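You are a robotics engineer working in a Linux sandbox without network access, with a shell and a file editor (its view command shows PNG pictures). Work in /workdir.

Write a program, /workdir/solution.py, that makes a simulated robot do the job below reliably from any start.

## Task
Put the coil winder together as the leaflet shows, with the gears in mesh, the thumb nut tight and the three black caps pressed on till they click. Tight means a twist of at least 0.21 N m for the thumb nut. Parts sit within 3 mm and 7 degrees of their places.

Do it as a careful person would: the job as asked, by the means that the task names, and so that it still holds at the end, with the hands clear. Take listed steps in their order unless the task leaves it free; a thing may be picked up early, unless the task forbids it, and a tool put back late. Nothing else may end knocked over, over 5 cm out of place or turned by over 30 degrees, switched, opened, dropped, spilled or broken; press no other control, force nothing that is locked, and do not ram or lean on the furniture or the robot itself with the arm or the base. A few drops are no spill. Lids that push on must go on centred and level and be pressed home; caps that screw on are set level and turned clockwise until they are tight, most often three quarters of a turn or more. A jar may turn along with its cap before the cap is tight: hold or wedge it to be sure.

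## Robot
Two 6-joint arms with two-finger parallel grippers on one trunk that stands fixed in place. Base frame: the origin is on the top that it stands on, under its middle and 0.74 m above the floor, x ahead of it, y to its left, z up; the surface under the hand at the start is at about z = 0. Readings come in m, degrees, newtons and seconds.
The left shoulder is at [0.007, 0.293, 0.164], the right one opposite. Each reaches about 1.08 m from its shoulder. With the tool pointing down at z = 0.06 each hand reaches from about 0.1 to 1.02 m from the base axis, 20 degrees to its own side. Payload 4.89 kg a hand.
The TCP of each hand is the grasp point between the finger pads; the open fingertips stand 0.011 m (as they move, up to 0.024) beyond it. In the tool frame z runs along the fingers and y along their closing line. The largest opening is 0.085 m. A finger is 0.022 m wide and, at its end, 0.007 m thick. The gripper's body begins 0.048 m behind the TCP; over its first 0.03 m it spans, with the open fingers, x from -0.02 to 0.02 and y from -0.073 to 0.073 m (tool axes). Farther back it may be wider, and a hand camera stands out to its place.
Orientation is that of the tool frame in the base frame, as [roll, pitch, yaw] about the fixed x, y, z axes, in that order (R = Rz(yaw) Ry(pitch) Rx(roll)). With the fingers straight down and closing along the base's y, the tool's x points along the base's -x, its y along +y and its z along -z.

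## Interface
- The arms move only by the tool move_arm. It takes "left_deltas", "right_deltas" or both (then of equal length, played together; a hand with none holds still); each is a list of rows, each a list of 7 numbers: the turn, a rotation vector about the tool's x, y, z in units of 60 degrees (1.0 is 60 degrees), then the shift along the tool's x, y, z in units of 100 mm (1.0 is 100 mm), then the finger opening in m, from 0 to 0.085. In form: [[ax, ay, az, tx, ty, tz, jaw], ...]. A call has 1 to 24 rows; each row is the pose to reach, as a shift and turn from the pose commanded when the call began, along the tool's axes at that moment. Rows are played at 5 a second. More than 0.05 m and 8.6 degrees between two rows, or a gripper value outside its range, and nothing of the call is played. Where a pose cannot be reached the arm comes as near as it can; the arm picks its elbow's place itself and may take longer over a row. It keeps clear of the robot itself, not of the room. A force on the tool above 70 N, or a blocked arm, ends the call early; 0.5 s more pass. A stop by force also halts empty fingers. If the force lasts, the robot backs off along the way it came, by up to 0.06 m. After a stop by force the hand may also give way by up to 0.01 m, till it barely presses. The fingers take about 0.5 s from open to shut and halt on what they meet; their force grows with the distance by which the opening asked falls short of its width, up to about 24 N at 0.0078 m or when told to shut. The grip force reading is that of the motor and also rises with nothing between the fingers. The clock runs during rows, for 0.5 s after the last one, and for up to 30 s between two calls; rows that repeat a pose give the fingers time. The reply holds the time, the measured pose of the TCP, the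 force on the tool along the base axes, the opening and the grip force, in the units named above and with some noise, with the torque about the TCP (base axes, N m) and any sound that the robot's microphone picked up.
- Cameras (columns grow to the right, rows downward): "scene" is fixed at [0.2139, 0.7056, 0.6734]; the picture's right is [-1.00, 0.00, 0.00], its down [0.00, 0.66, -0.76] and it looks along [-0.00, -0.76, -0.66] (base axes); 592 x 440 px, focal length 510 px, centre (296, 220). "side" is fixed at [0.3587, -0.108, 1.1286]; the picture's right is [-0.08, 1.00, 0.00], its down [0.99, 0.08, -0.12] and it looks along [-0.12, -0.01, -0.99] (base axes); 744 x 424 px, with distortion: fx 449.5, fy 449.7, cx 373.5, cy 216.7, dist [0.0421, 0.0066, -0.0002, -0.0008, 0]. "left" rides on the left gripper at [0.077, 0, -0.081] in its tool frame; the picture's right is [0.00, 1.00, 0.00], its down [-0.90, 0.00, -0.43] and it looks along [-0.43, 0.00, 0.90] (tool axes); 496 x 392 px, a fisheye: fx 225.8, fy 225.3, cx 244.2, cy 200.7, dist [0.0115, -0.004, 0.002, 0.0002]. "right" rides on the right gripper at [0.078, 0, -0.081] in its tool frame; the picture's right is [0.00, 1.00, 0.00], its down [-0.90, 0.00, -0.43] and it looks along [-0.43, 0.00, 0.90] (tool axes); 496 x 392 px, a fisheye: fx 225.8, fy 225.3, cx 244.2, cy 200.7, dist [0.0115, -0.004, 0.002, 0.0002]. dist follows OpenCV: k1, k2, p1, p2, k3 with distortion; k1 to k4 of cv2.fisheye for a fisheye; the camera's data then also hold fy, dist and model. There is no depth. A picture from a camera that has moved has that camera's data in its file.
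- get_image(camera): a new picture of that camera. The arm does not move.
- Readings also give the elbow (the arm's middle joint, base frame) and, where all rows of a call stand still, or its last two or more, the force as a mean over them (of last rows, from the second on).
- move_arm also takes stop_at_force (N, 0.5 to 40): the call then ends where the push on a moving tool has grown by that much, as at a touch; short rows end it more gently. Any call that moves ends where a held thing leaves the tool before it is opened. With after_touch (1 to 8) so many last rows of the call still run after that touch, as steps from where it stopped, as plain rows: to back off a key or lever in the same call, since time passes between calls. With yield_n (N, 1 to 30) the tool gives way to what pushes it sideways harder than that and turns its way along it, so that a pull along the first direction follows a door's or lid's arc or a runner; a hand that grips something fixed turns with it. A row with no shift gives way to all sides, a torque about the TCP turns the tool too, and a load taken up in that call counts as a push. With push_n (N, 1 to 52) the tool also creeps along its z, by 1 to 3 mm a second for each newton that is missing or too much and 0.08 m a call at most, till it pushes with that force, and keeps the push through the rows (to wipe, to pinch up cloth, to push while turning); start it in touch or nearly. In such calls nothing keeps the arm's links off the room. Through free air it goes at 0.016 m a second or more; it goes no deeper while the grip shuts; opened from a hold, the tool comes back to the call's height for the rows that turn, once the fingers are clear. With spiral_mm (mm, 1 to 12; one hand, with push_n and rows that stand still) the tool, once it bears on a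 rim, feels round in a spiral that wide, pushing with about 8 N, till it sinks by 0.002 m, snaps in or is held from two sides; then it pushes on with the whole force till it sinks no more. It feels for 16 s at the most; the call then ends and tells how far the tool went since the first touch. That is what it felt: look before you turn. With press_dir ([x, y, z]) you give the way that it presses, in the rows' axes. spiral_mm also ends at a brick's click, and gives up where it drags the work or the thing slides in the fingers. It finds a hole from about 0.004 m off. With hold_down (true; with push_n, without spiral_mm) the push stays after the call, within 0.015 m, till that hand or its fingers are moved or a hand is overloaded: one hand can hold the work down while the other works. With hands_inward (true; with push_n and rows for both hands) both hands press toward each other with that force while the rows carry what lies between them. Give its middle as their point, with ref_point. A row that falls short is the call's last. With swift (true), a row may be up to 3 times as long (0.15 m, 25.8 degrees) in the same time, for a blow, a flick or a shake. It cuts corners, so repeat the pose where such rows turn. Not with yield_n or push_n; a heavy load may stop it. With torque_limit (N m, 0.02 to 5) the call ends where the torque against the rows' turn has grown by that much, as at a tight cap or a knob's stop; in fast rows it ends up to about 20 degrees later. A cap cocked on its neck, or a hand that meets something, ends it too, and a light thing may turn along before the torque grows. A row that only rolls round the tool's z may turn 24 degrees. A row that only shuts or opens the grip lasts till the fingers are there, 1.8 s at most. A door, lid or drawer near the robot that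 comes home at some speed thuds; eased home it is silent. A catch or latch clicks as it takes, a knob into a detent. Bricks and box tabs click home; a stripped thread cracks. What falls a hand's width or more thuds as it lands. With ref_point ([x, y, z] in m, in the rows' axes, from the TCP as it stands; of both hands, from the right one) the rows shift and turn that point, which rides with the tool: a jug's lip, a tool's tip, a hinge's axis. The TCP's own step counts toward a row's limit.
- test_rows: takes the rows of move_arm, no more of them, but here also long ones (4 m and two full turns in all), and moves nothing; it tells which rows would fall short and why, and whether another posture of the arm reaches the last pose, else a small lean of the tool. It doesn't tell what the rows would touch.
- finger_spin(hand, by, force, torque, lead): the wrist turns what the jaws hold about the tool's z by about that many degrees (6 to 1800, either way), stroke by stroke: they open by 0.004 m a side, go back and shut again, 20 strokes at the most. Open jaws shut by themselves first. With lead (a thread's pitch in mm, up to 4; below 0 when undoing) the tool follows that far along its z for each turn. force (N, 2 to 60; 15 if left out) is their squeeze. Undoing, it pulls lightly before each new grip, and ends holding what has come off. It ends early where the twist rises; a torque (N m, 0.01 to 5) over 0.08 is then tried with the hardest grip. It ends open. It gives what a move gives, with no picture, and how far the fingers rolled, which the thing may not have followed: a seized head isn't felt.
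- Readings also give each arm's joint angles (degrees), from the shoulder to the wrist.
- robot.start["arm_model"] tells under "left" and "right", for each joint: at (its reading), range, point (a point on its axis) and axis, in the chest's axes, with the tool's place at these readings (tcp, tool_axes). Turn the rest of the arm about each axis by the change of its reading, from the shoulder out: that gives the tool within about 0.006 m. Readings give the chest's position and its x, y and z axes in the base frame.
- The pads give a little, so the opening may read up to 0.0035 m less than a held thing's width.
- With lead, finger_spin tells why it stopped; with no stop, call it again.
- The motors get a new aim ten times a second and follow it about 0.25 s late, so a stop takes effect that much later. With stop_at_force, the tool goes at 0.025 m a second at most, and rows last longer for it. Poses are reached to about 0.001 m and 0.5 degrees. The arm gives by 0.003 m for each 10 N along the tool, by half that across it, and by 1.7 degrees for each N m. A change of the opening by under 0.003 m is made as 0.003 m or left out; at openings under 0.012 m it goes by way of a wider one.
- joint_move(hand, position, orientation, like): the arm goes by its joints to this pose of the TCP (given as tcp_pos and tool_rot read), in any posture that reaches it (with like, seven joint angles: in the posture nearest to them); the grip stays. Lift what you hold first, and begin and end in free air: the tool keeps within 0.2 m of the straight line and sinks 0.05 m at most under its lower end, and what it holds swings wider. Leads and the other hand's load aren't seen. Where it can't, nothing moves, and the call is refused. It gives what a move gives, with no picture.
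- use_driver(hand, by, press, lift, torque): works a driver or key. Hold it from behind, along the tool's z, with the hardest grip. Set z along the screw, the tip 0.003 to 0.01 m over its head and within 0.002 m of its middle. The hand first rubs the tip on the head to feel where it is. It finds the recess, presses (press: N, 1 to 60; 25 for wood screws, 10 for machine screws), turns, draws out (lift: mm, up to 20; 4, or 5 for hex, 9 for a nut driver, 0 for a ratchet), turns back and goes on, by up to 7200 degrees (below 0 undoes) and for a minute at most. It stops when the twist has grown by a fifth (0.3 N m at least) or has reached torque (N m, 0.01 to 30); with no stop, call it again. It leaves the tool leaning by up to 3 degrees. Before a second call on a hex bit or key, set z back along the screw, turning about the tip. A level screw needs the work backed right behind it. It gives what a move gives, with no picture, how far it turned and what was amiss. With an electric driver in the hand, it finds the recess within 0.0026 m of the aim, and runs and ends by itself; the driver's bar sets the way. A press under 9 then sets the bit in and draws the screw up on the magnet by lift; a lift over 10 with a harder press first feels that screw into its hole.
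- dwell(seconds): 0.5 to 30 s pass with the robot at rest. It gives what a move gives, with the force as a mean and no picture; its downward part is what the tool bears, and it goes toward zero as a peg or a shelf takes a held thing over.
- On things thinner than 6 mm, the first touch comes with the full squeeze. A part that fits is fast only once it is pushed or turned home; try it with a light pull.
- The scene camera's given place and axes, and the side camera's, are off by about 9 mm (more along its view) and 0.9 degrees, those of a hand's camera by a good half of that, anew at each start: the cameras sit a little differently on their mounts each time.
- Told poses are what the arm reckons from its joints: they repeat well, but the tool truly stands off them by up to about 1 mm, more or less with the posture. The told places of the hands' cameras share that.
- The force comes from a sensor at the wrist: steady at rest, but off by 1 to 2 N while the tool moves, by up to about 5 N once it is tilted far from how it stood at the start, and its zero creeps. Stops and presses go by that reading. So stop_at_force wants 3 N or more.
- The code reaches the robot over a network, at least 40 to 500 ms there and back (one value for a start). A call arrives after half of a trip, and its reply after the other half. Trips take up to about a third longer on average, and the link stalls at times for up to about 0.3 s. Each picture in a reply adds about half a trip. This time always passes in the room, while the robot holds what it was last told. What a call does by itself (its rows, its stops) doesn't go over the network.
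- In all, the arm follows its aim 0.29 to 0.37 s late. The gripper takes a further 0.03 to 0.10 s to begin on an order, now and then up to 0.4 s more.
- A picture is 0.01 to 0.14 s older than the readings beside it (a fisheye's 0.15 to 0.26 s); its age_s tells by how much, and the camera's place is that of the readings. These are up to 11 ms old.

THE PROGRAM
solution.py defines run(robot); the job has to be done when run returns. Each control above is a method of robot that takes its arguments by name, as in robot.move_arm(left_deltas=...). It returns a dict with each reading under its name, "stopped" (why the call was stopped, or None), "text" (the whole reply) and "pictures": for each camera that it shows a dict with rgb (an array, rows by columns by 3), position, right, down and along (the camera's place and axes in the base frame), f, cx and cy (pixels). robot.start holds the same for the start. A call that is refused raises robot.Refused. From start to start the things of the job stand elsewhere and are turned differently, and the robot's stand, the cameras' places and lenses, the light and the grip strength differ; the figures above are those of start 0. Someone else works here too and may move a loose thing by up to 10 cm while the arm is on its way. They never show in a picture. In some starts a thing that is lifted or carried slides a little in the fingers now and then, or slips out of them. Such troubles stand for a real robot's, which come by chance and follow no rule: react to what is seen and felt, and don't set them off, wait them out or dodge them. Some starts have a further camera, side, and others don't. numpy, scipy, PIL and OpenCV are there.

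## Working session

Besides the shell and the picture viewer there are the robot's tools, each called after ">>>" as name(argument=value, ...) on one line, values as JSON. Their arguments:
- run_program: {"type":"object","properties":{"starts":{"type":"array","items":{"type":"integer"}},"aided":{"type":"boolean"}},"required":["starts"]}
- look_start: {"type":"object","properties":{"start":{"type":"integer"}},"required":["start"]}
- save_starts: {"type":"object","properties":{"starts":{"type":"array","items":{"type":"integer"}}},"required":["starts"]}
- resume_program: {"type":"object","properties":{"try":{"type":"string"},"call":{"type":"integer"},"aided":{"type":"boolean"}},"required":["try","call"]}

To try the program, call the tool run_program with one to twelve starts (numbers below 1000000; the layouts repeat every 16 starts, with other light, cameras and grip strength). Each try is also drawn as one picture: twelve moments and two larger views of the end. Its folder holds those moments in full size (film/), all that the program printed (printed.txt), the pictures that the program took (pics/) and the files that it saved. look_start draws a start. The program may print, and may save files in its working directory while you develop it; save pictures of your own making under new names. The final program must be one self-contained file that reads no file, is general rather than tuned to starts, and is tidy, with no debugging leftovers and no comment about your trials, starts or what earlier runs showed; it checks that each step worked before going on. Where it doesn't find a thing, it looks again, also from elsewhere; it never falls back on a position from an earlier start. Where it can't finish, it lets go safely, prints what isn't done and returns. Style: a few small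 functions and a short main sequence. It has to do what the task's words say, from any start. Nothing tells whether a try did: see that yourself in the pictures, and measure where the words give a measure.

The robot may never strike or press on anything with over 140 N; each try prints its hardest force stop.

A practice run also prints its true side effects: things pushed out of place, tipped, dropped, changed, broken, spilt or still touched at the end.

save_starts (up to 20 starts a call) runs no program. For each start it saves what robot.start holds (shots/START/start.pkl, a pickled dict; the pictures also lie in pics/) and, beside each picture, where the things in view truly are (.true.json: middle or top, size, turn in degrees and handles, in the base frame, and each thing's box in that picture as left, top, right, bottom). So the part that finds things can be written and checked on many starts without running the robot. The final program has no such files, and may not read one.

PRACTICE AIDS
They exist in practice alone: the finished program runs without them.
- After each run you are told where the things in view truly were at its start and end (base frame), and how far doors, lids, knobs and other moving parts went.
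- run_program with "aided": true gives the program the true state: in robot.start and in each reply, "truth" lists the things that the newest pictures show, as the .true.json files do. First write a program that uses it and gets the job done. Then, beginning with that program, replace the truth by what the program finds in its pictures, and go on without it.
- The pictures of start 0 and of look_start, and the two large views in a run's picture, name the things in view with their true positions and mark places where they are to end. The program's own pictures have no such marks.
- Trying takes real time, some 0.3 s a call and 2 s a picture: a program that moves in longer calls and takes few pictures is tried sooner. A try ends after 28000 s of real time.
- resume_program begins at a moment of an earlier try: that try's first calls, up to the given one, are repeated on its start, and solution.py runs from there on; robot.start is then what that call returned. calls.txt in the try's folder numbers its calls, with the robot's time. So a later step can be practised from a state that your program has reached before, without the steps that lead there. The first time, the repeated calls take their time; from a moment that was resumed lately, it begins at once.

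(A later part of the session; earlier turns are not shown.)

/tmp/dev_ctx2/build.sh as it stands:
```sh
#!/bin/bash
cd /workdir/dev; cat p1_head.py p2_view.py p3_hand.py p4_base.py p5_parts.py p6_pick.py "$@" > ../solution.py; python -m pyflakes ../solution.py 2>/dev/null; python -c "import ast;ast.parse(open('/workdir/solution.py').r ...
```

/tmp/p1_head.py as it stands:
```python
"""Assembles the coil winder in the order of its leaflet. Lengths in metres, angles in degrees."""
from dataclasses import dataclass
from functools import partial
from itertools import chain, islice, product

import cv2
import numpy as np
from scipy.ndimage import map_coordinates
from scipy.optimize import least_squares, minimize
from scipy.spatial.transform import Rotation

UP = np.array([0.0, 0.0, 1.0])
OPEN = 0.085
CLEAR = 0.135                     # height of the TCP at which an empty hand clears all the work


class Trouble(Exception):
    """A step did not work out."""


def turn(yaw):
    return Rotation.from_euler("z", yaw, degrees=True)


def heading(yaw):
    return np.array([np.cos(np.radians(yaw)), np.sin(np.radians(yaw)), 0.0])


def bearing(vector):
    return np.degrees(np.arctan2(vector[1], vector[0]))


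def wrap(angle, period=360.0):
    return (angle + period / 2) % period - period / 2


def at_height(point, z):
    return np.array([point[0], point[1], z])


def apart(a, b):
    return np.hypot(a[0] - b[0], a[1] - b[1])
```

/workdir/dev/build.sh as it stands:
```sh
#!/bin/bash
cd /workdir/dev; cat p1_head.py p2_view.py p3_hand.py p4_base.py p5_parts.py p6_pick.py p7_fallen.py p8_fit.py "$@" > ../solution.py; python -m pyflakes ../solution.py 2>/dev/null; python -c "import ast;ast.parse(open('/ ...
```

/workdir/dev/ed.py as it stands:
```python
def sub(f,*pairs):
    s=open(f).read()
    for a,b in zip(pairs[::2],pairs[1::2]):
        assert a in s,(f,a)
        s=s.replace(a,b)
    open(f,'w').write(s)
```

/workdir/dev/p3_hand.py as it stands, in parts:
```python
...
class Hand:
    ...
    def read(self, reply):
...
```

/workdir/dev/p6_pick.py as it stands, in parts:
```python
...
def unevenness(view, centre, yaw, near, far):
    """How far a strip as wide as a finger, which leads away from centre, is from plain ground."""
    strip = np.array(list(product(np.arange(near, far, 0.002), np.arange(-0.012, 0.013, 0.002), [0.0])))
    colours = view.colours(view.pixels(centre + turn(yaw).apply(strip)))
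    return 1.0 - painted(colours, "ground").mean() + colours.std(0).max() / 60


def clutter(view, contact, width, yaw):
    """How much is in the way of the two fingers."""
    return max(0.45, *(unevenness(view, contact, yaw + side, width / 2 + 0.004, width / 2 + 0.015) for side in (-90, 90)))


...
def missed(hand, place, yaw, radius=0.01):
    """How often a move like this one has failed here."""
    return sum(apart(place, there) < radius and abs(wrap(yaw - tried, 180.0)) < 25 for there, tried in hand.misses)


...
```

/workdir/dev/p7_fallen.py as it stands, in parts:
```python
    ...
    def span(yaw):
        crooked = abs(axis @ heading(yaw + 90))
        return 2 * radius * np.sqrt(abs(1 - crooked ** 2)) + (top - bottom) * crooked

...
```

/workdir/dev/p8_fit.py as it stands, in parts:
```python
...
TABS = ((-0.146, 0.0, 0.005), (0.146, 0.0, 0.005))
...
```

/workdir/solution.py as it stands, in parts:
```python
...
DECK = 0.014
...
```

```bash
cd /workdir/dev; cat p7_fallen.py
```

```text
# ---------------------------------------------------------------- parts that have fallen

def drum(radius, bottom, top):
    return np.r_[circle(radius, bottom, 20)[0], circle(radius, top, 20)[0]]


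def silhouette(drums, shape):
    mask = np.zeros(shape, np.uint8)
    for pixels in np.round(16 * drums).astype(np.int32):
        cv2.fillConvexPoly(mask, cv2.convexHull(pixels), 1, shift=4)
    return mask


def clues(hand, view, part):
    """The picture at twice its size as 1 where the part may be, -1 for ground and 0.3 for other things."""
    pixels = np.stack(np.meshgrid(*(np.arange(2 * size) / 2 for size in view.rgb.shape[1::-1])), -1)
    colours = cv2.GaussianBlur(view.colours(pixels), (0, 0), 1.2)
    known = np.array([[x, y, 0.0] + drum(radius + 0.001, min(DECK, top / 2), top)
                      for x, y, radius, top in hand.columns.values()])
    own = painted(colours, "grey" if part in (SPOOL, MANDREL) else part.paint)
    own &= silhouette(2 * view.pixels(known), own.shape) == 0
    light = colours.mean(2)
    ground = painted(colours, "ground") & (light > 0.7 * cv2.medianBlur(light.astype(np.uint8), 121))
    return (np.select([own, ground], [1.0, -1.0], 0.3) * view.free(pixels)).astype(np.float32)


def sample(picture, pixels):
    return map_coordinates(picture, 2 * np.moveaxis(pixels, -1, 0)[::-1], order=0)


def tries_at(hand, place):
    return sum(apart(place, there) < 0.02 for there, _ in hand.misses)


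def strays(hand, part):
    """Places of patches in the part's colour that lie where there was bare ground, those near the mishap first."""
    mishap = hand.base if hand.mishap is None else hand.mishap
    views, found, tried = list(outlooks(hand, hand.home)), [], []
    holders = [sight for view in views[:2] for sight in loose(view, HOLDER, hand.base, 0.3, 0.002)
               if sight[1] > 0.35 and off_base(hand, view, HOLDER, sight[0])]
    if holders:
        x, y = max(holders, key=lambda sight: sight[1])[0][:2]
        hand.columns.update(holder=(x, y, 0.033, HOLDER.face), pin=(x, y, 0.007, 0.01 if part is MANDREL else 0.06))
    for view in views:
        points, _, seen = view.plan(at_height(view.place, 0.012), 0.4, 0.002)
        flat = np.moveaxis(points, -1, 0)
        sought = seen & (flat[0] > 0.09) & (apart(flat, hand.root) > 0.14) & (apart(flat, hand.root) < 0.75)
        own = (sample(clues(hand, view, part), view.pixels(points)) > 0.9) & (hand.bench.height(points, False) < 0.02)
        found += [patch for patch in patches(points, own, sought, part.body[0][0], 0.0, 0.2)
                  if painted(ring(view, patch[0], 0.06, 0.0), "ground").mean() > 0.5]

    def doubt(centre, score):
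        return apart(centre, mishap) - 0.3 * score - 0.1 * sum(s for other, s in found if apart(other, centre) < 0.02)

    for centre, score in sorted(found, key=lambda patch: doubt(*patch)):
        if len(tried) < 4 and tries_at(hand, centre) < 5 and all(apart(centre, other) > 0.025 for other in tried):
            tried.append(centre)
            note("stray", centre.round(3), round(score, 2))
            yield centre


def views_round(hand, centre):
    """Close pictures of a place from three sides, as far as the hand gets round it."""
    outward = bearing(centre - hand.root)
    station = hand.root + max(apart(centre, hand.root), 0.3) * heading(outward)
    options = sorted(product(range(-80, 81, 20), (0.02, 0.06, 0.09), (0.065, 0.09, 0.115, CLEAR)),
                     key=lambda option: abs(option[0]) + 1000 * (option[1] + option[2]))
    hand.jaw, views = OPEN, {}
    for side in (-115, 0, 115):
        for aside, back, z in options:
            yaw = outward + side + aside
            pos = station - back * heading(yaw) + z * UP
            if (all(abs(yaw - other) > 30 for other in views) and hand.room(pos, yaw, 0.0, OPEN) > 0.008
                    and hand.can_reach(at_height(pos, CLEAR), yaw, 0.0)
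                    and hand.may_go([[*at_height(pos, CLEAR), yaw, 0.0], [*pos, yaw, 0.0]])):
                hand.travel(pos, yaw)
                views[yaw] = hand.look()
                break
    return list(views.values())


def stands_flat(views, part, near):
    """Where the part's foot is, if the pictures agree that it stands on the mat or on a tray's floor."""
    sights = [pose[:3] for view in views for pose, merit in loose(view, part, near, 0.02, 0.0012)[:1] if merit > 0.44]
    note("flat", len(sights), np.ptp(sights, axis=0).max().round(4) if sights else 0)
    if len(sights) > 1 and np.ptp(sights, axis=0).max() < 0.0045:
        return np.mean(sights, 0)


def fit_shape(views, maps, part, near):
    """The centre and axis at which the part's shape covers the clues best, and how well (1 at best)."""
    radius, bottom, top = part.body[0]
    middle = np.average([(a + b) / 2 for _, a, b in part.body], weights=[r * r * (b - a) for r, a, b in part.body])
    shape = np.array([drum(*cylinder) for cylinder in part.body]) - middle * UP
    ticks = np.arange(-0.024, 0.025, 0.002)
    grid = at_height(near, 0.0) + np.array(list(product(ticks, ticks, np.arange(0.004, 0.06, 0.002))))
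    centre = grid[np.argmax(sum(sample(cv2.GaussianBlur(clue, (0, 0), 1400 * radius), view.pixels(grid))
                                for view, clue in zip(views, maps)))]
    corners = [np.maximum(2 * view.pixels(centre) - 150, 0).astype(int) for view in views]
    crops = [clue[y:y + 300, x:x + 300] for clue, (x, y) in zip(maps, corners)]

    def cover(x):
        points = centre + 0.01 * x[:3] + shape @ Rotation.from_rotvec([*x[3:], 0.0]).as_matrix().T
        return [silhouette(2 * view.pixels(points) - corner, crop.shape)
                for view, corner, crop in zip(views, corners, crops)]

    def cost(x):
        awry = abs(np.hypot(*x[3:]) - np.pi / 2) if part is CAP else 0.0
        return 2000 * awry - sum(cv2.mean(crop, mask)[0] * cv2.countNonZero(mask)
                                 for crop, mask in zip(crops, cover(x)))

    def refine(x, size, count):
        simplex = x + size * np.eye(6, 5)
        return minimize(cost, x, method="Nelder-Mead", options={"initial_simplex": simplex, "maxfev": count}).x

    tilts = [(90, 20)] if part is CAP else [(10, 120), (50, 30), (90, 20), (130, 30), (170, 120)]
    starts = [np.r_[0, 0, 0, np.radians(tilt) * heading(yaw)[:2]] for tilt, gap in tilts for yaw in range(0, 360, gap)]
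    rough = sorted((refine(x, 0.3, 60) for x in sorted(starts, key=cost)[:30]), key=cost)
    best = min((refine(refine(x, 0.2, 120), 0.1, 120) for x in rough[:6]), key=cost)
    merits = [cv2.mean(crop, mask)[0] - np.mean(crop[cv2.dilate(mask, np.ones((21, 21)))
                                                     > cv2.dilate(mask, np.ones((7, 7)))] > 0.9)
              for crop, mask in zip(crops, cover(best))]
    axis = Rotation.from_rotvec([*best[3:], 0.0]).apply(UP)
    return centre + 0.01 * best[:3] + ((bottom + top) / 2 - middle) * axis, axis, np.mean(merits)


def cap_axis(views, centre, axis):
    """A fallen cap lies on its side or on its top; its foot is the end with the bore."""
    along = heading(bearing(axis))
    upward, forward, backward = (bore_shows(views, centre, end) for end in (UP, along, -along))
    note("bore", np.round([upward, forward, backward], 2))
    return -UP if upward > 0.3 else along if backward > forward else -along


def examine(hand, views, part, near):
    """The centre and the axis (from foot to top) of a part that does not stand as it should, and their merit."""
    centre, axis, merit = fit_shape(views, [clues(hand, view, part) for view in views], part, near)
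    level = abs(axis[2]) > 0.9
    if part is CAP:
        axis = cap_axis(views, centre, axis)
    elif part in REVERSIBLE:
        axis *= np.sign(axis[2])
    elif part in (NUT, IDLER, CRANK) and abs(axis[2]) > 0.35:
        upended = hand.bench.bare(centre) if level else part is not NUT
        axis *= np.sign(axis[2]) * (-1.0 if upended else 1.0)
    note("lie", centre.round(4), "tilt", round(np.degrees(np.arccos(axis[2]))), "to", round(bearing(axis)), "merit", round(merit, 2))
    return centre, axis, merit


def slant_of(part, axis, yaw, lean):
    """The lean that stands a part with this axis upright, once it is taken at this yaw and lean."""
    tilt = np.degrees(np.arctan2(axis @ heading(yaw), axis[2]))
    return MOST_LEAN + wrap(lean - tilt - MOST_LEAN, 180.0 if part in REVERSIBLE and abs(tilt) > 45 else 360.0)


def seize(hand, part, centre, axis, view):
    """Takes a fallen part, if it can in such a way that leaning the hand will stand it up."""
    radius, bottom, top = part.body[0]

    def span(yaw):
        crooked = abs(axis @ heading(yaw + 90))
        return 2 * radius * np.sqrt(abs(1 - crooked ** 2)) + (top - bottom) * crooked

    def grasp(yaw, lean, depth=0.002):
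        return centre + tool(yaw, lean).apply([np.clip(0.003 + lean / 4000, 0.0, 0.008), 0.0,
                                               depth - fingertips(span(yaw))])

    def drawback(yaw, lean):
        crooked = abs(axis @ heading(yaw + 90))
        short = max(abs(slant_of(part, axis, yaw, lean) - MOST_LEAN / 2) - MOST_LEAN / 2, 90 * crooked ** 2)
        gap = hand.room(grasp(yaw, lean), yaw, lean, span(yaw) + 0.012)
        return (min(crooked, 1.3 - crooked if len(part.body) == 1 else 1.0) * (0.6 if part is CAP else 2.0)
                + (short > part.leeway) * (0.2 + 0.006 * short) + 0.004 * abs(lean)
                + (gap < 0.002) * (1.0 - 40 * gap) + missed(hand, centre, yaw) + 0.5 * clutter(view, centre, span(yaw), yaw))

    yaws = bearing(axis) + np.arange(-360, 361, 15)
    options = [(yaw, lean) for yaw in yaws for lean in np.arange(LEAST_LEAN, 45, 8)
               if hand.can_reach(at_height(centre, 0.1), yaw, lean)]
    yaw, lean = first_free(hand, grasp, 2 * radius, sorted(options, key=lambda option: drawback(*option)))
    note("seize", round(yaw), lean, "slant", round(slant_of(part, axis, yaw, lean)), "drawback", round(drawback(yaw, lean), 2))
    hand.jaw = min(span(yaw) + 0.012, OPEN)
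    back = -tool(yaw, lean).apply(UP)
    hand.travel(at_height(grasp(yaw, lean) + 0.04 * back, CLEAR), yaw, lean)
    hand.misses.append((centre, yaw))
    if (hand.move(grasp(yaw, lean) + 0.04 * back, yaw, lean, stop_at_force=6)
            or hand.touch(grasp(yaw, lean, 0.007), lean)):
        hand.go(hand.pos + 0.0015 * back, yaw, lean)
    if (hand.pos - grasp(yaw, lean)) @ back > 0.006 or not close_on(hand, part, min(span(yaw), 2 * radius)):
        raise Trouble("the fingers did not get hold of it")
    hand.misses.pop()
    hand.part, hand.slant, hand.askew = part, slant_of(part, axis, yaw, lean), -35.0
    hand.load = (hand.rot.inv().apply(centre - hand.pos) * [1, 0, 1]
                 - (bottom + top) / 2 * tool(0.0, hand.slant).inv().apply(UP))


def draw_out(hand, part, centre, views):
    """Draws a hemmed-in part into the open under the shut fingertips; gives its new place, or None."""
    radius = part.body[0][0]
    way = min(range(0, 360, 15), key=lambda yaw: missed(hand, centre, yaw) + np.median(
        [unevenness(view, at_height(centre, RIM), yaw, radius + 0.004, radius + 0.04) for view in views]))
    top = centre + 0.003 * heading(way) + (0.005 + fingertips(0.0)) * UP
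    options = [angles for angles in approaches(hand, top) if hand.room(top, *angles, 0.0, wary=False) > 0.002]
    if not options:
        return None
    yaw, lean = min(options, key=lambda option: option[1] + 0.1 * abs(wrap(option[0] - way - 90, 180.0)))
    top += fingertips(0.0) * (-UP - tool(yaw, lean).apply(UP))
    note("draw out", way, round(yaw), lean)
    hand.misses.append((centre, way))
    hand.jaw = 0.0
    hand.travel(top + 0.035 * UP, yaw, lean)
    if hand.touch(top - 0.008 * UP, lean):
        hand.move(hand.pos + 0.035 * heading(way), lean=lean, pace=0.15, push_n=4)
    back_out(hand)
    return centre + 0.025 * heading(way)


def righted(hand, part):
    """Finds fallen parts and stands them up on a bare spot; a mandrel, which cannot stand, is kept in the hand."""
    for place in strays(hand, part):
        for _ in range(6):
            views = views_round(hand, place)
            hemmed_in = tries_at(hand, place) % 2
            foot = None if part is MANDREL or hemmed_in else stands_flat(views, part, place)
            if foot is not None:
                yield foot
            if len(views) < 2:
                break
            centre, axis, merit = examine(hand, views, part, place)
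            if merit < 0.24:
                break
            place = draw_out(hand, part, centre, views) if hemmed_in or merit < 0.45 else None
            if place is None and merit < 0.35:
                break
            if place is None:
                seize(hand, part, centre, axis, views[0])
                if part is MANDREL and 0 < hand.slant < MOST_LEAN + part.leeway:
                    yield centre
                place = put_down(hand)


def pick(hand, part):
    """Finds the part and takes it; after a mishap it is first looked at from all sides."""
    searches = [standing(hand, HOLDER if part is MANDREL else part), righted(hand, part)]
    for pose in chain(*searches[::1 if hand.mishap is None else -1]):
        if not hand.part:
            take_upright(hand, part, pose)
        if hand.part:
            return
    raise Trouble("it was not found")
```

```bash
cd /workdir/dev; cat p8_fit.py; cat spy.py
```

```text
# ---------------------------------------------------------------- fitting parts

SPOOL_POST = (-0.0976, 0.0, 0.088)            # tips of the posts on the base
PULLEY_POST = (-0.0356, -0.022, 0.059)
PINION_POST = (0.0162, 0.0, 0.030)
IDLER_POST = (0.0467, 0.0, 0.046)
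CRANK_POST = (0.0912, 0.0, 0.046)
CHUCK = (0.0162, 0.0, 0.0518)
TABS = ((-0.146, 0.0, 0.005), (0.146, 0.0, 0.005))


@dataclass
class Step:
    part: Part
    post: tuple
    seat: float                   # height of the part's foot once it is set on
    finish: object = None         # what has to be done to it then


def over(hand, step, z, yaw):
    """Where the TCP has to be for the held part's foot to stand over its post at this height."""
    return at_height(hand.on_base(step.post), z) - tool(yaw, hand.slant).apply(hand.load)


def line_up(hand, step):
    yaw = wrap(hand.base[3] - hand.askew)
    carry(hand, over(hand, step, step.post[2] + 0.012, yaw), yaw, hand.slant)


def mesh(hand, step):
    """Turns a gear to and fro under a light push until its teeth have dropped between its neighbour's."""
    yaw = hand.yaw
    for aside in (20, -20, 25, -25, 25, -25):
        if hand.foot[2] > step.seat + 0.007:
            hand.move(hand.pos, yaw + aside, pace=0.35, push_n=3)
            note("foot", round(hand.foot[2], 4))
    hand.touch(over(hand, step, step.seat - 0.003, hand.yaw))
    if hand.foot[2] > step.seat + 0.007:
        raise Trouble("its teeth did not mesh")
    if step.part is CRANK:
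        hand.move(over(hand, step, hand.foot[2] + 0.0005, yaw), yaw, pace=0.5)


def lower(hand, step):
    """Slides the held part down its post, feeling for the bore if it bears on the tip, and lets it go."""
    entered = max(step.post[2] - 0.005, step.seat + 0.0015)
    goal = over(hand, step, step.seat - 0.003, hand.yaw)
    hand.touch(at_height(goal, max(goal[2], step.post[2] - 0.045)), hand.slant)
    note("foot", round(hand.foot[2], 4), "seat", step.seat)
    for width in (4, 8):
        if hand.foot[2] > entered:
            hand.still(push_n=8, spiral_mm=width, press_dir=hand.rot.inv().apply(-UP).tolist())
            note("foot", round(hand.foot[2], 4))
    if hand.foot[2] > entered:
        raise Trouble("it did not go on")
    if step.part in (IDLER, CRANK):
        mesh(hand, step)
    release(hand)


def height_in(view, step, post):
    """The height of the part's foot on its post as this picture shows it, or None."""
    part = step.part
    if part in (CAP, MANDREL):
        dark = min(painted(ring(view, at_height(post, step.seat), radius, z), "black").mean()
                   for radius, z in ((0.004, part.face - 0.006), (0.003, part.face)))
        note("on post", round(dark, 2))
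        return step.seat if dark > 0.75 else None
    sights = []
    for z in np.arange(step.seat - 0.008 * (part is NUT), post[2] + 0.001, 0.003):
        pose, _, share = settle(view, part.rims, np.r_[post[:2], z, 0.0], (2.5, 1.5), (0.0005, 0.0005, 0.002, 0.001))
        face = ring(view, pose, 0.7 * part.radius, part.face)
        own, glare = painted(face, part.paint), face.min(1) > 200
        if share > (0.5 if part is SPOOL else 0.25) and own.mean() > 0.3 and (own | glare).mean() > 0.8 - 0.3 * share:
            sights.append((share, pose[2]))
    note("on post", np.round(max(sights, default=(0, 0)), 4), "seat", step.seat)
    return max(sights, default=(0.0, None))[1]


def on_post(hand, step):
    """The height of the part's foot on its post, or None; shiny parts get a second look against glare."""
    post = hand.on_base(step.post)
    above = at_height(post, max(post[2] + 0.045 + 0.02 * (step.part in (SPOOL, MANDREL)), 0.11))
    hand.jaw = OPEN
    if abs(hand.lean) > 2:
        back_out(hand)
    for askew in (180,) if step.part.paint == "black" else (180, 130):
        hand.travel(above, hand.base[3] + askew, height=above[2] if apart(above, hand.pos) < 0.01 else CLEAR)
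        height = height_in(hand.look(), step, post)
        if height:
            return height


def retake(hand, step, height):
    take(hand, step.part, at_height(hand.on_base(step.post), height), hand.base[3] + 180, 0.0)


def tighten(hand, step, height):
    """Spins the nut down its thread until the wrist feels the twist."""
    retake(hand, step, height)
    hand.part, hand.jaw = None, NUT.width + 0.014
    for _ in range(6):
        stopped = hand.read(hand.robot.finger_spin(hand=hand.side, by=1800, force=24, torque=0.3, lead=1.5))
        if stopped:
            break
        hand.move(at_height(hand.on_base(step.post), hand.pos[2]))
    release(hand)
    if "torque asked" not in str(stopped) or (on_post(hand, step) or 1.0) > 0.0805:
        raise Trouble("it is not tight")


def press(hand, step, height):
    """Presses the cap with shut fingertips, harder and harder until it clicks."""
    hand.grip(0.0)
    top = at_height(hand.on_base(step.post), height + CAP.face + fingertips(0.0))
    hand.go(top + 0.008 * UP)
    hand.touch(top - 0.004 * UP)
    note("cap top off", round(hand.pos[2] - top[2], 4))
    for force in (15, 30, 48):
        if not hand.clicks:
            hand.still(7, push_n=force)
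    note("cap top off", round(hand.pos[2] - top[2], 4), hand.clicks)
    hand.rise(hand.pos[2] + LIFT)
    if not hand.clicks:
        raise Trouble("it did not click")


STEPS = [Step(PAD, SPOOL_POST, 0.014), Step(SPOOL, SPOOL_POST, 0.022), Step(PAD, SPOOL_POST, 0.062),
         Step(PLATE, SPOOL_POST, 0.070), Step(NUT, SPOOL_POST, 0.0854, tighten), Step(PULLEY, PULLEY_POST, 0.035),
         Step(PINION, PINION_POST, 0.0158), Step(IDLER, IDLER_POST, 0.0158), Step(CRANK, CRANK_POST, 0.0158),
         Step(CAP, PULLEY_POST, 0.051, press), Step(CAP, IDLER_POST, 0.0385, press),
         Step(CAP, CRANK_POST, 0.0385, press), Step(MANDREL, CHUCK, 0.037)]


def map_winder(hand, done):
    """Notes the posts with their washers, the tabs and the parts that are on so far as things in the way."""
    posts = (SPOOL_POST, PULLEY_POST, PINION_POST, IDLER_POST, CRANK_POST)
    columns = [(post, 0.004, post[2]) for post in posts] + [(post, 0.008, 0.016) for post in posts]
    columns += [(tab, 0.016, tab[2]) for tab in TABS] + [((u, -0.045, 0), 0.009, DECK) for u in np.arange(0.03, 0.1, 0.01)]
    columns += [(step.post, radius, min(step.seat + top, 0.094)) for step in done for radius, _, top in step.part.body]
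    columns += [(np.add(step.post, [0.018, 0, 0]), 0.008, 0.054) for step in done if step.part is CRANK]
    hand.columns.update(enumerate((*hand.on_base(place)[:2], radius, top) for place, radius, top in columns))


def let_go(hand):
    """Sets down what the hand still holds and comes clear."""
    if hand.part and hand.holds:
        hand.mishap = put_down(hand)
    else:
        release(hand)
        back_out(hand)


def fit(hand, step):
    """Does one step of the leaflet, going by what the hand's camera shows on the post after each move."""
    hand.clicks, hand.mishap = 0, None
    for attempt in range(12):
        try:
            if hand.part or hand.pos[2] < 0.1 or abs(hand.lean) > 2:
                let_go(hand)
            height = on_post(hand, step) if attempt else None
            if height is None:
                if attempt and hand.mishap is None:
                    hand.mishap = hand.pos
                pick(hand, step.part)
                line_up(hand, step)
                lower(hand, step)
            elif height > step.seat + 0.0085:
                retake(hand, step, height)
                lower(hand, step)
            else:
                return step.finish and step.finish(hand, step, height)
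        except Trouble as trouble:
            print(f"{step.part.name}: {trouble}")
            note("TROUBLE", step.part.name, trouble)
            hand.mishap = hand.pos
    raise Trouble(f"the {step.part.name} could not be fitted")


def withdraw(hand):
    try:
        if hand.part or hand.pos[2] < 0.1:
            let_go(hand)
        hand.park()
    except (Trouble, hand.robot.Refused) as trouble:
        print(f"the {hand.side} hand could not be parked: {trouble}")


def run(robot):
    left, right = Hand(robot, "left"), Hand(robot, "right")
    done = []
    try:
        for hand, other in ((right, left), (left, right)):
            other.park()
            find_base(hand)
        for step in STEPS:
            robot.tag = step.part.name
            note("STEP", step.part.name)
            hand, other = (left, right) if step.part in (PAD, SPOOL, PLATE, NUT, PULLEY) else (right, left)
            other.park()
            map_winder(hand, done)
            fit(hand, step)
            done.append(step)
    except (Trouble, robot.Refused) as trouble:
        print(f"{trouble}; not done:", ", ".join(step.part.name for step in STEPS[len(done):]))
        note("GAVE UP", trouble)
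    withdraw(left)
    withdraw(right)


import pickle, time as _time
np.set_printoptions(suppress=True, linewidth=200, precision=4)
BUDGET = 1500
_LOG = open('log.txt', 'w')
def note(*a):
    print('#', *a, file=_LOG, flush=True)
class Spy:
    def __init__(self, robot):
        self.r, self.start, self.Refused, self.n, self.truth, self.hands, self.tag = robot, robot.start, robot.Refused, 0, {}, {}, ''
    def __getattr__(self, name):
        f = getattr(self.r, name)
        def call(**k):
            import sys
            self.n += 1
            if self.n > BUDGET: raise SystemExit('budget')
            fr = sys._getframe(1); who = []
            while fr and fr.f_code.co_name not in ('run', 'job', 'main'):
                if fr.f_code.co_name not in ('play', '_hand_play', 'move', 'go', 'still', '<listcomp>', '<genexpr>', '<lambda>'): who.append(fr.f_code.co_name)
                fr = fr.f_back
            r = f(**k)
            side = k.get('camera') or k.get('hand') or ('left' if 'left_deltas' in k else 'right' if 'right_deltas' in k else self.side)
            self.side = side
            opts = {a: b for a, b in k.items() if 'deltas' not in a and a not in ('camera', 'hand')}
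            if name == 'get_image':
                h = self.hands.get(side)
                pickle.dump(dict(pic=r['pictures'][side], p=h.pos, R=h.rot.as_matrix(), truth=r.get('truth'), w=h.width, mount=h.mount, side=side, base=h.base, load=h.load, who=who, tag=self.tag), open(f'{self.n:03d}.pkl', 'wb'))
                new = []
                for t in r.get('truth') or []:
                    key = (t['name'], tuple(t['centre']), t['tilt'])
                    if key not in self.truth and self.truth: new.append(f"{t['name']} {[round(c*1e3) for c in t['centre']]} yaw {t['yaw']} tilt {t['tilt']}")
                for t in r.get('truth') or []: self.truth[t['name'], tuple(t['centre']), t['tilt']] = 1
                print(f"{self.n} {side[0]} LOOK {'<'.join(who[1:3])} {'; '.join(new)}", file=_LOG, flush=True)
            elif name != 'test_rows':
                extra = ' '.join(l for l in r['text'].split('\n') if not l.startswith(('left_', 'right_', 'chest', 'time_s', 'head pan', 'left joints', 'right joints')))
                import re
                extra = re.sub(r'(hardest press of base, trunk or arm so far: 0 N )?stops so far: \d+(, the hardest at \d+ N)?', '', extra)
                e = r[side + '_tool_rot']; R = Rotation.from_euler('xyz', e, degrees=True)
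                print(f"{self.n} {side[0]} {r['time_s']:.0f}s {'<'.join(who[:2])} {name if name != 'move_arm' else ''}{opts or ''} p={(np.array(r[side + '_tcp_pos']) * 1e3).round(1)} y={wrap(bearing(R.apply([0, 1, 0])) - 90):.1f} t={np.degrees(np.arccos(min(1, -R.apply(UP)[2]))):.1f} F={r[side + '_contact_force']} Tz={r[side + '_ft_torque'][2]} w={r[side + '_gripper_width'] * 1e3:.1f} g={r[side + '_gripper_force']} {extra.replace('the commanded pose', '').replace('the force on the tool changed by as much as was asked;  now lies on the row', 'FORCE').replace(chr(39) + 's line, as far along as the tool got', '')[:400]}", file=_LOG, flush=True)
            return r
        return call
def _elbow(h, pos, rot):
    back = -rot.apply(UP); wrist = pos + 0.242 * back - h.root; reach = np.hypot(*wrist[:2])
    ahead = heading(bearing(wrist) + h.outward * np.degrees(np.arcsin(min(1, 0.134 / reach))))
    tilt = np.arctan2(back @ ahead, back[2])
    out, up = wrist @ ahead - 0.1 * np.cos(tilt), wrist[2] - 0.164 + 0.1 * np.sin(tilt)
    span = np.hypot(out, up)
    return h.outward * 0.425 * np.cos(np.arctan2(up, out) + np.arccos(min((0.425 ** 2 + span ** 2 - 0.392 ** 2) / (0.85 * span), 1.0))) * ahead[1]
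_play = Hand.play
def _hand_play(self, poses, **o):
    e = max(_elbow(self, *p) for p in poses)
    if e > 0.062 and self.side == 'right': note('ELBOW', round(e, 3), self.robot.n + 1)
    return _play(self, poses, **o)
Hand.play = _hand_play
_init = Hand.__init__
def _hand_init(self, robot, side):
    _init(self, robot, side); robot.hands[side] = self
Hand.__init__ = _hand_init
_run = run
def run(robot):
    try: _run(Spy(robot))
    except SystemExit: print('BUDGET')
```

```bash
cd /workdir/dev; cat > final.sh <<'EOF'
#!/bin/bash
cd /workdir/dev
cat p1_head.py p2_view.py p3_hand.py p4_base.py p5_parts.py p6_pick.py p7_fallen.py p8_fit.py | grep -v -E '^\s*(note\(|robot\.tag)' | cat -s > /tmp/raw.py
python - <<'PY'
import re
s = open('/tmp/raw.py').read()
s = re.sub(r'\n\n(?=(def |class |@dataclass|# -----))', '\n\n\n', s)
s = re.sub(r'(\n(?:def|class) [^\n]*\n(?:(?:    [^\n]*)?\n)*?)\n(?=[A-Z])', lambda m: m.group(1).rstrip('\n') + '\n\n\n', s)
open('/workdir/solution.py', 'w').write(s.rstrip('\n') + '\n')
PY
python -m pyflakes ../solution.py 2>/dev/null; python -c "import ast;ast.parse(open('/workdir/solution.py').read())"
awk 'length > 120 {print FILENAME": "FNR": "length}' ../solution.py; grep -n -E 'note\(|\.tag|open\(|pickle' ../solution.py; wc -l ../solution.py
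EOF
chmod +x final.sh; ./final.sh; python -m pycodestyle --version 2>&1 | head -1; python -m pyflakes --version 2>&1 | head -1
```

```text
../solution.py: 657: 122
../solution.py: 964: 125
../solution.py: 1171: 123
1236 ../solution.py
python3.13: No module named pycodestyle
python3.13: No module named pyflakes
```

```bash
cd /workdir/dev; cat ed.py; python - <<'EOF'
from ed import sub
sub('p6_pick.py', '''    return max(0.45, *(unevenness(view, contact, yaw + side, width / 2 + 0.004, width / 2 + 0.015) for side in (-90, 90)))
''', '''    near, far = width / 2 + 0.004, width / 2 + 0.015
    return max(0.45, *(unevenness(view, contact, yaw + side, near, far) for side in (-90, 90)))
''')
sub('p7_fallen.py', '''                + (gap < 0.002) * (1.0 - 40 * gap) + missed(hand, centre, yaw) + 0.5 * clutter(view, centre, span(yaw), yaw))
''', '''                + (gap < 0.002) * (1.0 - 40 * gap) + missed(hand, centre, yaw)
                + 0.5 * clutter(view, centre, span(yaw), yaw))
''')
sub('p8_fit.py', '''    columns += [(tab, 0.016, tab[2]) for tab in TABS] + [((u, -0.045, 0), 0.009, DECK) for u in np.arange(0.03, 0.1, 0.01)]
''', '''    columns += [(tab, 0.016, tab[2]) for tab in TABS]
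    columns += [((u, -0.045, 0.0), 0.009, DECK) for u in np.arange(0.03, 0.1, 0.01)]
''')
EOF
./final.sh; cp ../solution.py /workdir/dev/final_v1.py; sed -n 1,60p ../solution.py; grep -n -B3 -A3 '^PLATE_SIZE\|^HUB\|^STEPS\|^LIFT\|^LENS' ../solution.py | head -90
```

```text
def sub(f,*pairs):
    s=open(f).read()
    for a,b in zip(pairs[::2],pairs[1::2]):
        assert a in s,(f,a)
        s=s.replace(a,b)
    open(f,'w').write(s)
1239 ../solution.py
"""Assembles the coil winder in the order of its leaflet. Lengths in metres, angles in degrees."""
from dataclasses import dataclass
from functools import partial
from itertools import chain, islice, product

import cv2
import numpy as np
from scipy.ndimage import map_coordinates
from scipy.optimize import least_squares, minimize
from scipy.spatial.transform import Rotation

UP = np.array([0.0, 0.0, 1.0])
OPEN = 0.085
CLEAR = 0.135                     # height of the TCP at which an empty hand clears all the work


class Trouble(Exception):
    """A step did not work out."""


def turn(yaw):
    return Rotation.from_euler("z", yaw, degrees=True)


def heading(yaw):
    return np.array([np.cos(np.radians(yaw)), np.sin(np.radians(yaw)), 0.0])


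def bearing(vector):
    return np.degrees(np.arctan2(vector[1], vector[0]))


def wrap(angle, period=360.0):
    return (angle + period / 2) % period - period / 2


def at_height(point, z):
    return np.array([point[0], point[1], z])


def apart(a, b):
    return np.hypot(a[0] - b[0], a[1] - b[1])


# ---------------------------------------------------------------- pictures

LENS = np.array([0.0, -0.0346, -0.1062])      # the lens as seen from the TCP, along the camera's axes


class View:
    """A picture of a hand's fisheye camera, whose place follows from the TCP and the camera's mount."""

    def __init__(self, picture, tcp, mount):
        self.rgb = picture["rgb"].astype(np.float32)
        self.focal = np.array([picture["f"], picture["fy"]])
        self.middle = np.array([picture["cx"], picture["cy"]])
        self.bend = np.r_[np.asarray(picture["dist"])[::-1], 1.0]
        self.tcp = tcp
        self.told_axes = Rotation.from_matrix(np.array([picture[k] for k in ("right", "down", "along")]).T)
        self.remount(mount)
44-
45-# ---------------------------------------------------------------- pictures
46-
47:LENS = np.array([0.0, -0.0346, -0.1062])      # the lens as seen from the TCP, along the camera's axes
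48-
49-
50-class View:
--
339-
340-# ---------------------------------------------------------------- the base of the winder
341-
342:PLATE_SIZE = (0.1344, 0.0543, 0.012)          # half its length, half its width and its height
343-DECK = 0.014
344-
345-
--
442-    return joined([line(0.9 * a + 0.1 * b, 0.1 * a + 0.9 * b, z, 14) for a, b in zip(corners, corners[1:])])
443-
444-
445:HUB = rims((0.0097, 0.02), (0.0043, 0.02))
446-PAD = Part("brake pad", "red", 0.02, 0.008, rims((0.0198, 0.008), (0.0047, 0.008)), 0.04, 0.0015,
447-           ((0.02, 0.0, 0.008),))
448-SPOOL = Part("spool", "black", 0.027, 0.04, rims((0.0267, 0.04), (0.005, 0.04)), 0.054, 0.022,
--
577-
578-# ---------------------------------------------------------------- finding and taking upright parts
579-
580:LIFT = 0.06
581-LEAST_LEAN, MOST_LEAN = -24.0, 60.0
582-
583-
--
1159-        raise Trouble("it did not click")
1160-
1161-
1162:STEPS = [Step(PAD, SPOOL_POST, 0.014), Step(SPOOL, SPOOL_POST, 0.022), Step(PAD, SPOOL_POST, 0.062),
1163-         Step(PLATE, SPOOL_POST, 0.070), Step(NUT, SPOOL_POST, 0.0854, tighten), Step(PULLEY, PULLEY_POST, 0.035),
1164-         Step(PINION, PINION_POST, 0.0158), Step(IDLER, IDLER_POST, 0.0158), Step(CRANK, CRANK_POST, 0.0158),
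1165-         Step(CAP, PULLEY_POST, 0.051, press), Step(CAP, IDLER_POST, 0.0385, press),
```

```bash
cd /workdir/dev; ./build.sh spy.py
```

```text
(no output)
```

>>> run_program(starts=[100,101,102,103,104,105], aided=true)

```text
start 100: the program ran to its end; ended at 1116 s after 585 calls; force stops 0; side effects: none; picture: runs/028_start100/film.png
truly, at the start (base frame, m): brake pad middle [0.235, 0.424, 0.008], turned -105.0 degrees; brake pad middle [0.356, 0.298, 0.008], turned -105.0 degrees; wire spool middle [0.373, 0.382, 0.024], turned -105.0 degrees; pressure plate middle [0.284, 0.318, 0.008], turned -105.0 degrees; guide pulley middle [0.211, 0.337, 0.011], turned -105.0 degrees; chuck pinion middle [0.21, -0.266, 0.022], turned -75.0 degrees; idler gear middle [0.238, -0.351, 0.014], turned -75.0 degrees; crank gear middle [0.366, -0.307, 0.023], turned -75.0 degrees; winding mandrel middle [0.439, -0.099, 0.032], turned -63.0 degrees; thumb nut middle [0.302, 0.406, 0.012], turned -105.0 degrees; push cap middle [0.277, -0.243, 0.011], turned -75.0 degrees; push cap middle [0.286, -0.297, 0.011], turned -75.0 degrees; push cap middle [0.339, -0.226, 0.011], turned -75.0 degrees; small carton middle [0.707, 0.46, 0.045], turned -84.0 degrees; leaflet middle [0.68, 0.119, 0.133], turned -90.0 degrees; mandrel holder middle [0.439, -0.099, 0.009], turned -63.0 degrees
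truly, at the end (base frame, m): brake pad middle [0.327, 0.128, 0.065], turned -11.0 degrees; wire spool middle [0.327, 0.128, 0.041], turned -14.0 degrees; pressure plate middle [0.327, 0.128, 0.073], turned -47.0 degrees; guide pulley middle [0.305, 0.066, 0.042], turned -15.0 degrees; chuck pinion middle [0.327, 0.014, 0.034], turned -61.0 degrees; idler gear middle [0.327, -0.016, 0.026], turned 0.0 degrees; crank gear middle [0.327, -0.061, 0.035], turned -88.0 degrees; winding mandrel middle [0.327, 0.014, 0.065], turned -14.0 degrees; thumb nut middle [0.327, 0.128, 0.085], turned -176.0 degrees; push cap middle [0.305, 0.066, 0.057], turned -23.0 degrees; push cap middle [0.327, -0.017, 0.044], turned -22.0 degrees; push cap middle [0.327, -0.061, 0.044], turned -23.0 degrees; gear tray middle [0.296, -0.295, 0.008], turned -75.0 degrees; spool parts tray middle [0.295, 0.361, 0.008], turned -105.0 degrees; mandrel holder middle [0.439, -0.099, 0.009], turned -63.0 degrees; leaflet middle [0.68, 0.119, 0.133], turned -90.0 degrees
pressure plate: stopped in row 4 (left hand): the held thing left the tool; the commanded pose is now the measured one
idler gear: it is not in the hand

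start 101: the program ran to its end; ended at 1035 s after 528 calls; force stops 0; side effects: none; picture: runs/028_start101/film.png
truly, at the start (base frame, m): brake pad middle [0.222, 0.274, 0.008], turned -63.0 degrees; brake pad middle [0.397, 0.26, 0.008], turned -63.0 degrees; wire spool middle [0.354, 0.334, 0.024], turned -63.0 degrees; pressure plate middle [0.33, 0.227, 0.008], turned -63.0 degrees; guide pulley middle [0.263, 0.193, 0.011], turned -63.0 degrees; chuck pinion middle [0.409, -0.308, 0.022], turned -91.0 degrees; idler gear middle [0.412, -0.398, 0.014], turned -91.0 degrees; crank gear middle [0.547, -0.391, 0.023], turned -91.0 degrees; winding mandrel middle [0.441, -0.166, 0.032], turned -56.0 degrees; thumb nut middle [0.285, 0.305, 0.012], turned -63.0 degrees; push cap middle [0.479, -0.305, 0.011], turned -91.0 degrees; push cap middle [0.473, -0.36, 0.011], turned -91.0 degrees; push cap middle [0.544, -0.306, 0.011], turned -91.0 degrees; leaflet middle [0.642, 0.003, 0.133], turned -84.0 degrees; small carton middle [0.707, 0.36, 0.045], turned -84.0 degrees; mandrel holder middle [0.441, -0.166, 0.009], turned -56.0 degrees
truly, at the end (base frame, m): brake pad middle [0.327, 0.028, 0.066], turned 82.0 degrees; brake pad middle [0.327, 0.028, 0.018], turned 49.0 degrees; wire spool middle [0.327, 0.028, 0.042], turned 51.0 degrees; pressure plate middle [0.327, 0.028, 0.073], turned 108.0 degrees; guide pulley middle [0.305, -0.034, 0.042], turned 116.0 degrees; chuck pinion middle [0.327, -0.086, 0.034], turned -13.0 degrees; idler gear middle [0.327, -0.116, 0.026], turned -14.0 degrees; crank gear middle [0.327, -0.161, 0.035], turned -91.0 degrees; winding mandrel middle [0.327, -0.086, 0.065], turned 0.0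 degrees; thumb nut middle [0.327, 0.028, 0.085], turned -45.0 degrees; push cap middle [0.305, -0.034, 0.057], turned -24.0 degrees; push cap middle [0.327, -0.117, 0.044], turned -16.0 degrees; push cap middle [0.327, -0.161, 0.044], turned -20.0 degrees; spool parts tray middle [0.31, 0.267, 0.008], turned -63.0 degrees; mandrel holder middle [0.441, -0.166, 0.009], turned -56.0 degrees; gear tray middle [0.483, -0.36, 0.008], turned -91.0 degrees
pressure plate: the fingers met something beside it

start 102: the simulator could not run this start; take another

start 103: the program ran to its end; ended at 1137 s after 505 calls; force stops 0; side effects: none; picture: runs/028_start103/film.png
truly, at the start (base frame, m): brake pad middle [0.257, 0.364, 0.008], turned -88.0 degrees; brake pad middle [0.411, 0.28, 0.008], turned -88.0 degrees; wire spool middle [0.402, 0.365, 0.024], turned -88.0 degrees; pressure plate middle [0.336, 0.277, 0.008], turned -88.0 degrees; guide pulley middle [0.261, 0.274, 0.011], turned -88.0 degrees; chuck pinion middle [0.226, -0.192, 0.022], turned -97.0 degrees; idler gear middle [0.219, -0.282, 0.014], turned -97.0 degrees; crank gear middle [0.355, -0.289, 0.023], turned -97.0 degrees; winding mandrel middle [0.477, -0.079, 0.032], turned -59.0 degrees; thumb nut middle [0.327, 0.367, 0.012], turned -88.0 degrees; push cap middle [0.296, -0.196, 0.011], turned -97.0 degrees; push cap middle [0.284, -0.25, 0.011], turned -97.0 degrees; push cap middle [0.361, -0.205, 0.011], turned -97.0 degrees; leaflet middle [0.673, -0.005, 0.133], turned -91.0 degrees; small carton middle [0.707, 0.46, 0.045], turned -84.0 degrees; mandrel holder middle [0.477, -0.079, 0.009], turned -59.0 degrees
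truly, at the end (base frame, m): brake pad middle [0.327, 0.128, 0.065], turned 96.0 degrees; brake pad middle [0.327, 0.128, 0.018], turned 24.0 degrees; wire spool middle [0.327, 0.128, 0.041], turned 16.0 degrees; pressure plate middle [0.327, 0.129, 0.073], turned 30.0 degrees; guide pulley middle [0.305, 0.066, 0.042], turned 44.0 degrees; chuck pinion middle [0.327, 0.014, 0.034], turned -77.0 degrees; idler gear middle [0.327, -0.016, 0.026], turned -47.0 degrees; crank gear middle [0.327, -0.061, 0.035], turned -97.0 degrees; winding mandrel middle [0.327, 0.014, 0.065], turned -9.0 degrees; thumb nut middle [0.327, 0.128, 0.085], turned -167.0 degrees; push cap middle [0.327, -0.061, 0.044], turned -52.0 degrees; push cap middle [0.305, 0.066, 0.057], turned -45.0 degrees; push cap middle [0.327, -0.016, 0.044], turned -43.0 degrees; spool parts tray middle [0.334, 0.322, 0.008], turned -88.0 degrees; gear tray middle [0.294, -0.251, 0.008], turned -97.0 degrees; mandrel holder middle [0.477, -0.079, 0.009], turned -59.0 degrees
brake pad: it is not in the hand
idler gear: it is not in the hand

start 104: the program ran to its end; ended at 2756 s after 1500 calls; force stops 0; side effects: none; picture: runs/028_start104/film.png
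truly, at the start (base frame, m): brake pad middle [0.351, 0.354, 0.008], turned -96.0 degrees; brake pad middle [0.49, 0.248, 0.008], turned -96.0 degrees; wire spool middle [0.494, 0.333, 0.024], turned -96.0 degrees; pressure plate middle [0.415, 0.256, 0.008], turned -96.0 degrees; guide pulley middle [0.341, 0.264, 0.011], turned -96.0 degrees; chuck pinion middle [0.25, -0.22, 0.022], turned -112.0 degrees; idler gear middle [0.221, -0.305, 0.014], turned -112.0 degrees; crank gear middle [0.35, -0.347, 0.023], turned -112.0 degrees; winding mandrel middle [0.485, -0.095, 0.032], turned -70.0 degrees; thumb nut middle [0.42, 0.346, 0.012], turned -96.0 degrees; push cap middle [0.317, -0.241, 0.011], turned -112.0 degrees; push cap middle [0.292, -0.29, 0.011], turned -112.0 degrees; push cap middle [0.377, -0.266, 0.011], turned -112.0 degrees; small carton middle [0.707, 0.46, 0.045], turned -84.0 degrees; leaflet middle [0.676, 0.03, 0.133], turned -90.0 degrees; mandrel holder middle [0.485, -0.095, 0.009], turned -70.0 degrees
truly, at the end (base frame, m): brake pad middle [0.327, 0.128, 0.018], turned 7.0 degrees; brake pad middle [0.327, 0.128, 0.065], turned 15.0 degrees; wire spool middle [0.327, 0.128, 0.041], turned 6.0 degrees; pressure plate middle [0.327, 0.128, 0.073], turned 17.0 degrees; guide pulley middle [0.305, 0.066, 0.042], turned 23.0 degrees; chuck pinion middle [0.327, 0.014, 0.034], turned -105.0 degrees; idler gear middle [0.221, -0.305, 0.014], turned -112.0 degrees; crank gear middle [0.35, -0.347, 0.023], turned -112.0 degrees; winding mandrel middle [0.485, -0.095, 0.032], turned -70.0 degrees; thumb nut middle [0.327, 0.128, 0.085], turned 168.0 degrees; push cap middle [0.317, -0.241, 0.011], turned -112.0 degrees; push cap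 middle [0.292, -0.29, 0.011], turned -112.0 degrees; push cap middle [0.377, -0.266, 0.011], turned -112.0 degrees; mandrel holder middle [0.485, -0.095, 0.009], turned -70.0 degrees; spool parts tray middle [0.42, 0.301, 0.008], turned -96.0 degrees; gear tray middle [0.301, -0.294, 0.008], turned -112.0 degrees
idler gear: it was not found
idler gear: it was not found
idler gear: it was not found
idler gear: it was not found
idler gear: it was not found
  return _methods._mean(a, axis=axis, dtype=dtype,
  ret = ret.dtype.type(ret / rcount)
idler gear: the fingers did not get hold of it
BUDGET

start 105: the program ran to its end; ended at 976 s after 489 calls; force stops 0; side effects: none; picture: runs/028_start105/film.png
truly, at the start (base frame, m): brake pad middle [0.246, 0.416, 0.008], turned -110.0 degrees; brake pad middle [0.355, 0.279, 0.008], turned -110.0 degrees; wire spool middle [0.38, 0.36, 0.024], turned -110.0 degrees; pressure plate middle [0.285, 0.305, 0.008], turned -110.0 degrees; guide pulley middle [0.214, 0.331, 0.011], turned -110.0 degrees; chuck pinion middle [0.3, -0.252, 0.022], turned -91.0 degrees; idler gear middle [0.303, -0.342, 0.014], turned -91.0 degrees; crank gear middle [0.438, -0.336, 0.023], turned -91.0 degrees; winding mandrel middle [0.447, 0.046, 0.032], turned -64.0 degrees; thumb nut middle [0.311, 0.391, 0.012], turned -110.0 degrees; push cap middle [0.37, -0.249, 0.011], turned -91.0 degrees; push cap middle [0.364, -0.304, 0.011], turned -91.0 degrees; push cap middle [0.435, -0.25, 0.011], turned -91.0 degrees; leaflet middle [0.661, -0.067, 0.133], turned -90.0 degrees; small carton middle [0.707, 0.46, 0.045], turned -84.0 degrees; mandrel holder middle [0.447, 0.045, 0.009], turned -64.0 degrees
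truly, at the end (base frame, m): brake pad middle [0.327, 0.128, 0.018], turned -8.0 degrees; brake pad middle [0.327, 0.128, 0.065], turned 7.0 degrees; wire spool middle [0.327, 0.128, 0.041], turned -12.0 degrees; pressure plate middle [0.327, 0.128, 0.073], turned 37.0 degrees; guide pulley middle [0.305, 0.066, 0.042], turned 33.0 degrees; chuck pinion middle [0.327, 0.014, 0.034], turned -49.0 degrees; idler gear middle [0.327, -0.016, 0.026], turned -24.0 degrees; crank gear middle [0.327, -0.061, 0.035], turned -90.0 degrees; winding mandrel middle [0.327, 0.014, 0.065], turned -23.0 degrees; thumb nut middle [0.327, 0.128, 0.085], turned -158.0 degrees; push cap middle [0.327, -0.061, 0.044], turned -24.0 degrees; push cap middle [0.327, -0.017, 0.044], turned -22.0 degrees; push cap middle [0.305, 0.066, 0.057], turned -24.0 degrees; gear tray middle [0.374, -0.304, 0.008], turned -91.0 degrees; spool parts tray middle [0.3, 0.347, 0.008], turned -110.0 degrees; leaflet middle [0.661, -0.067, 0.133], turned -90.0 degrees
```

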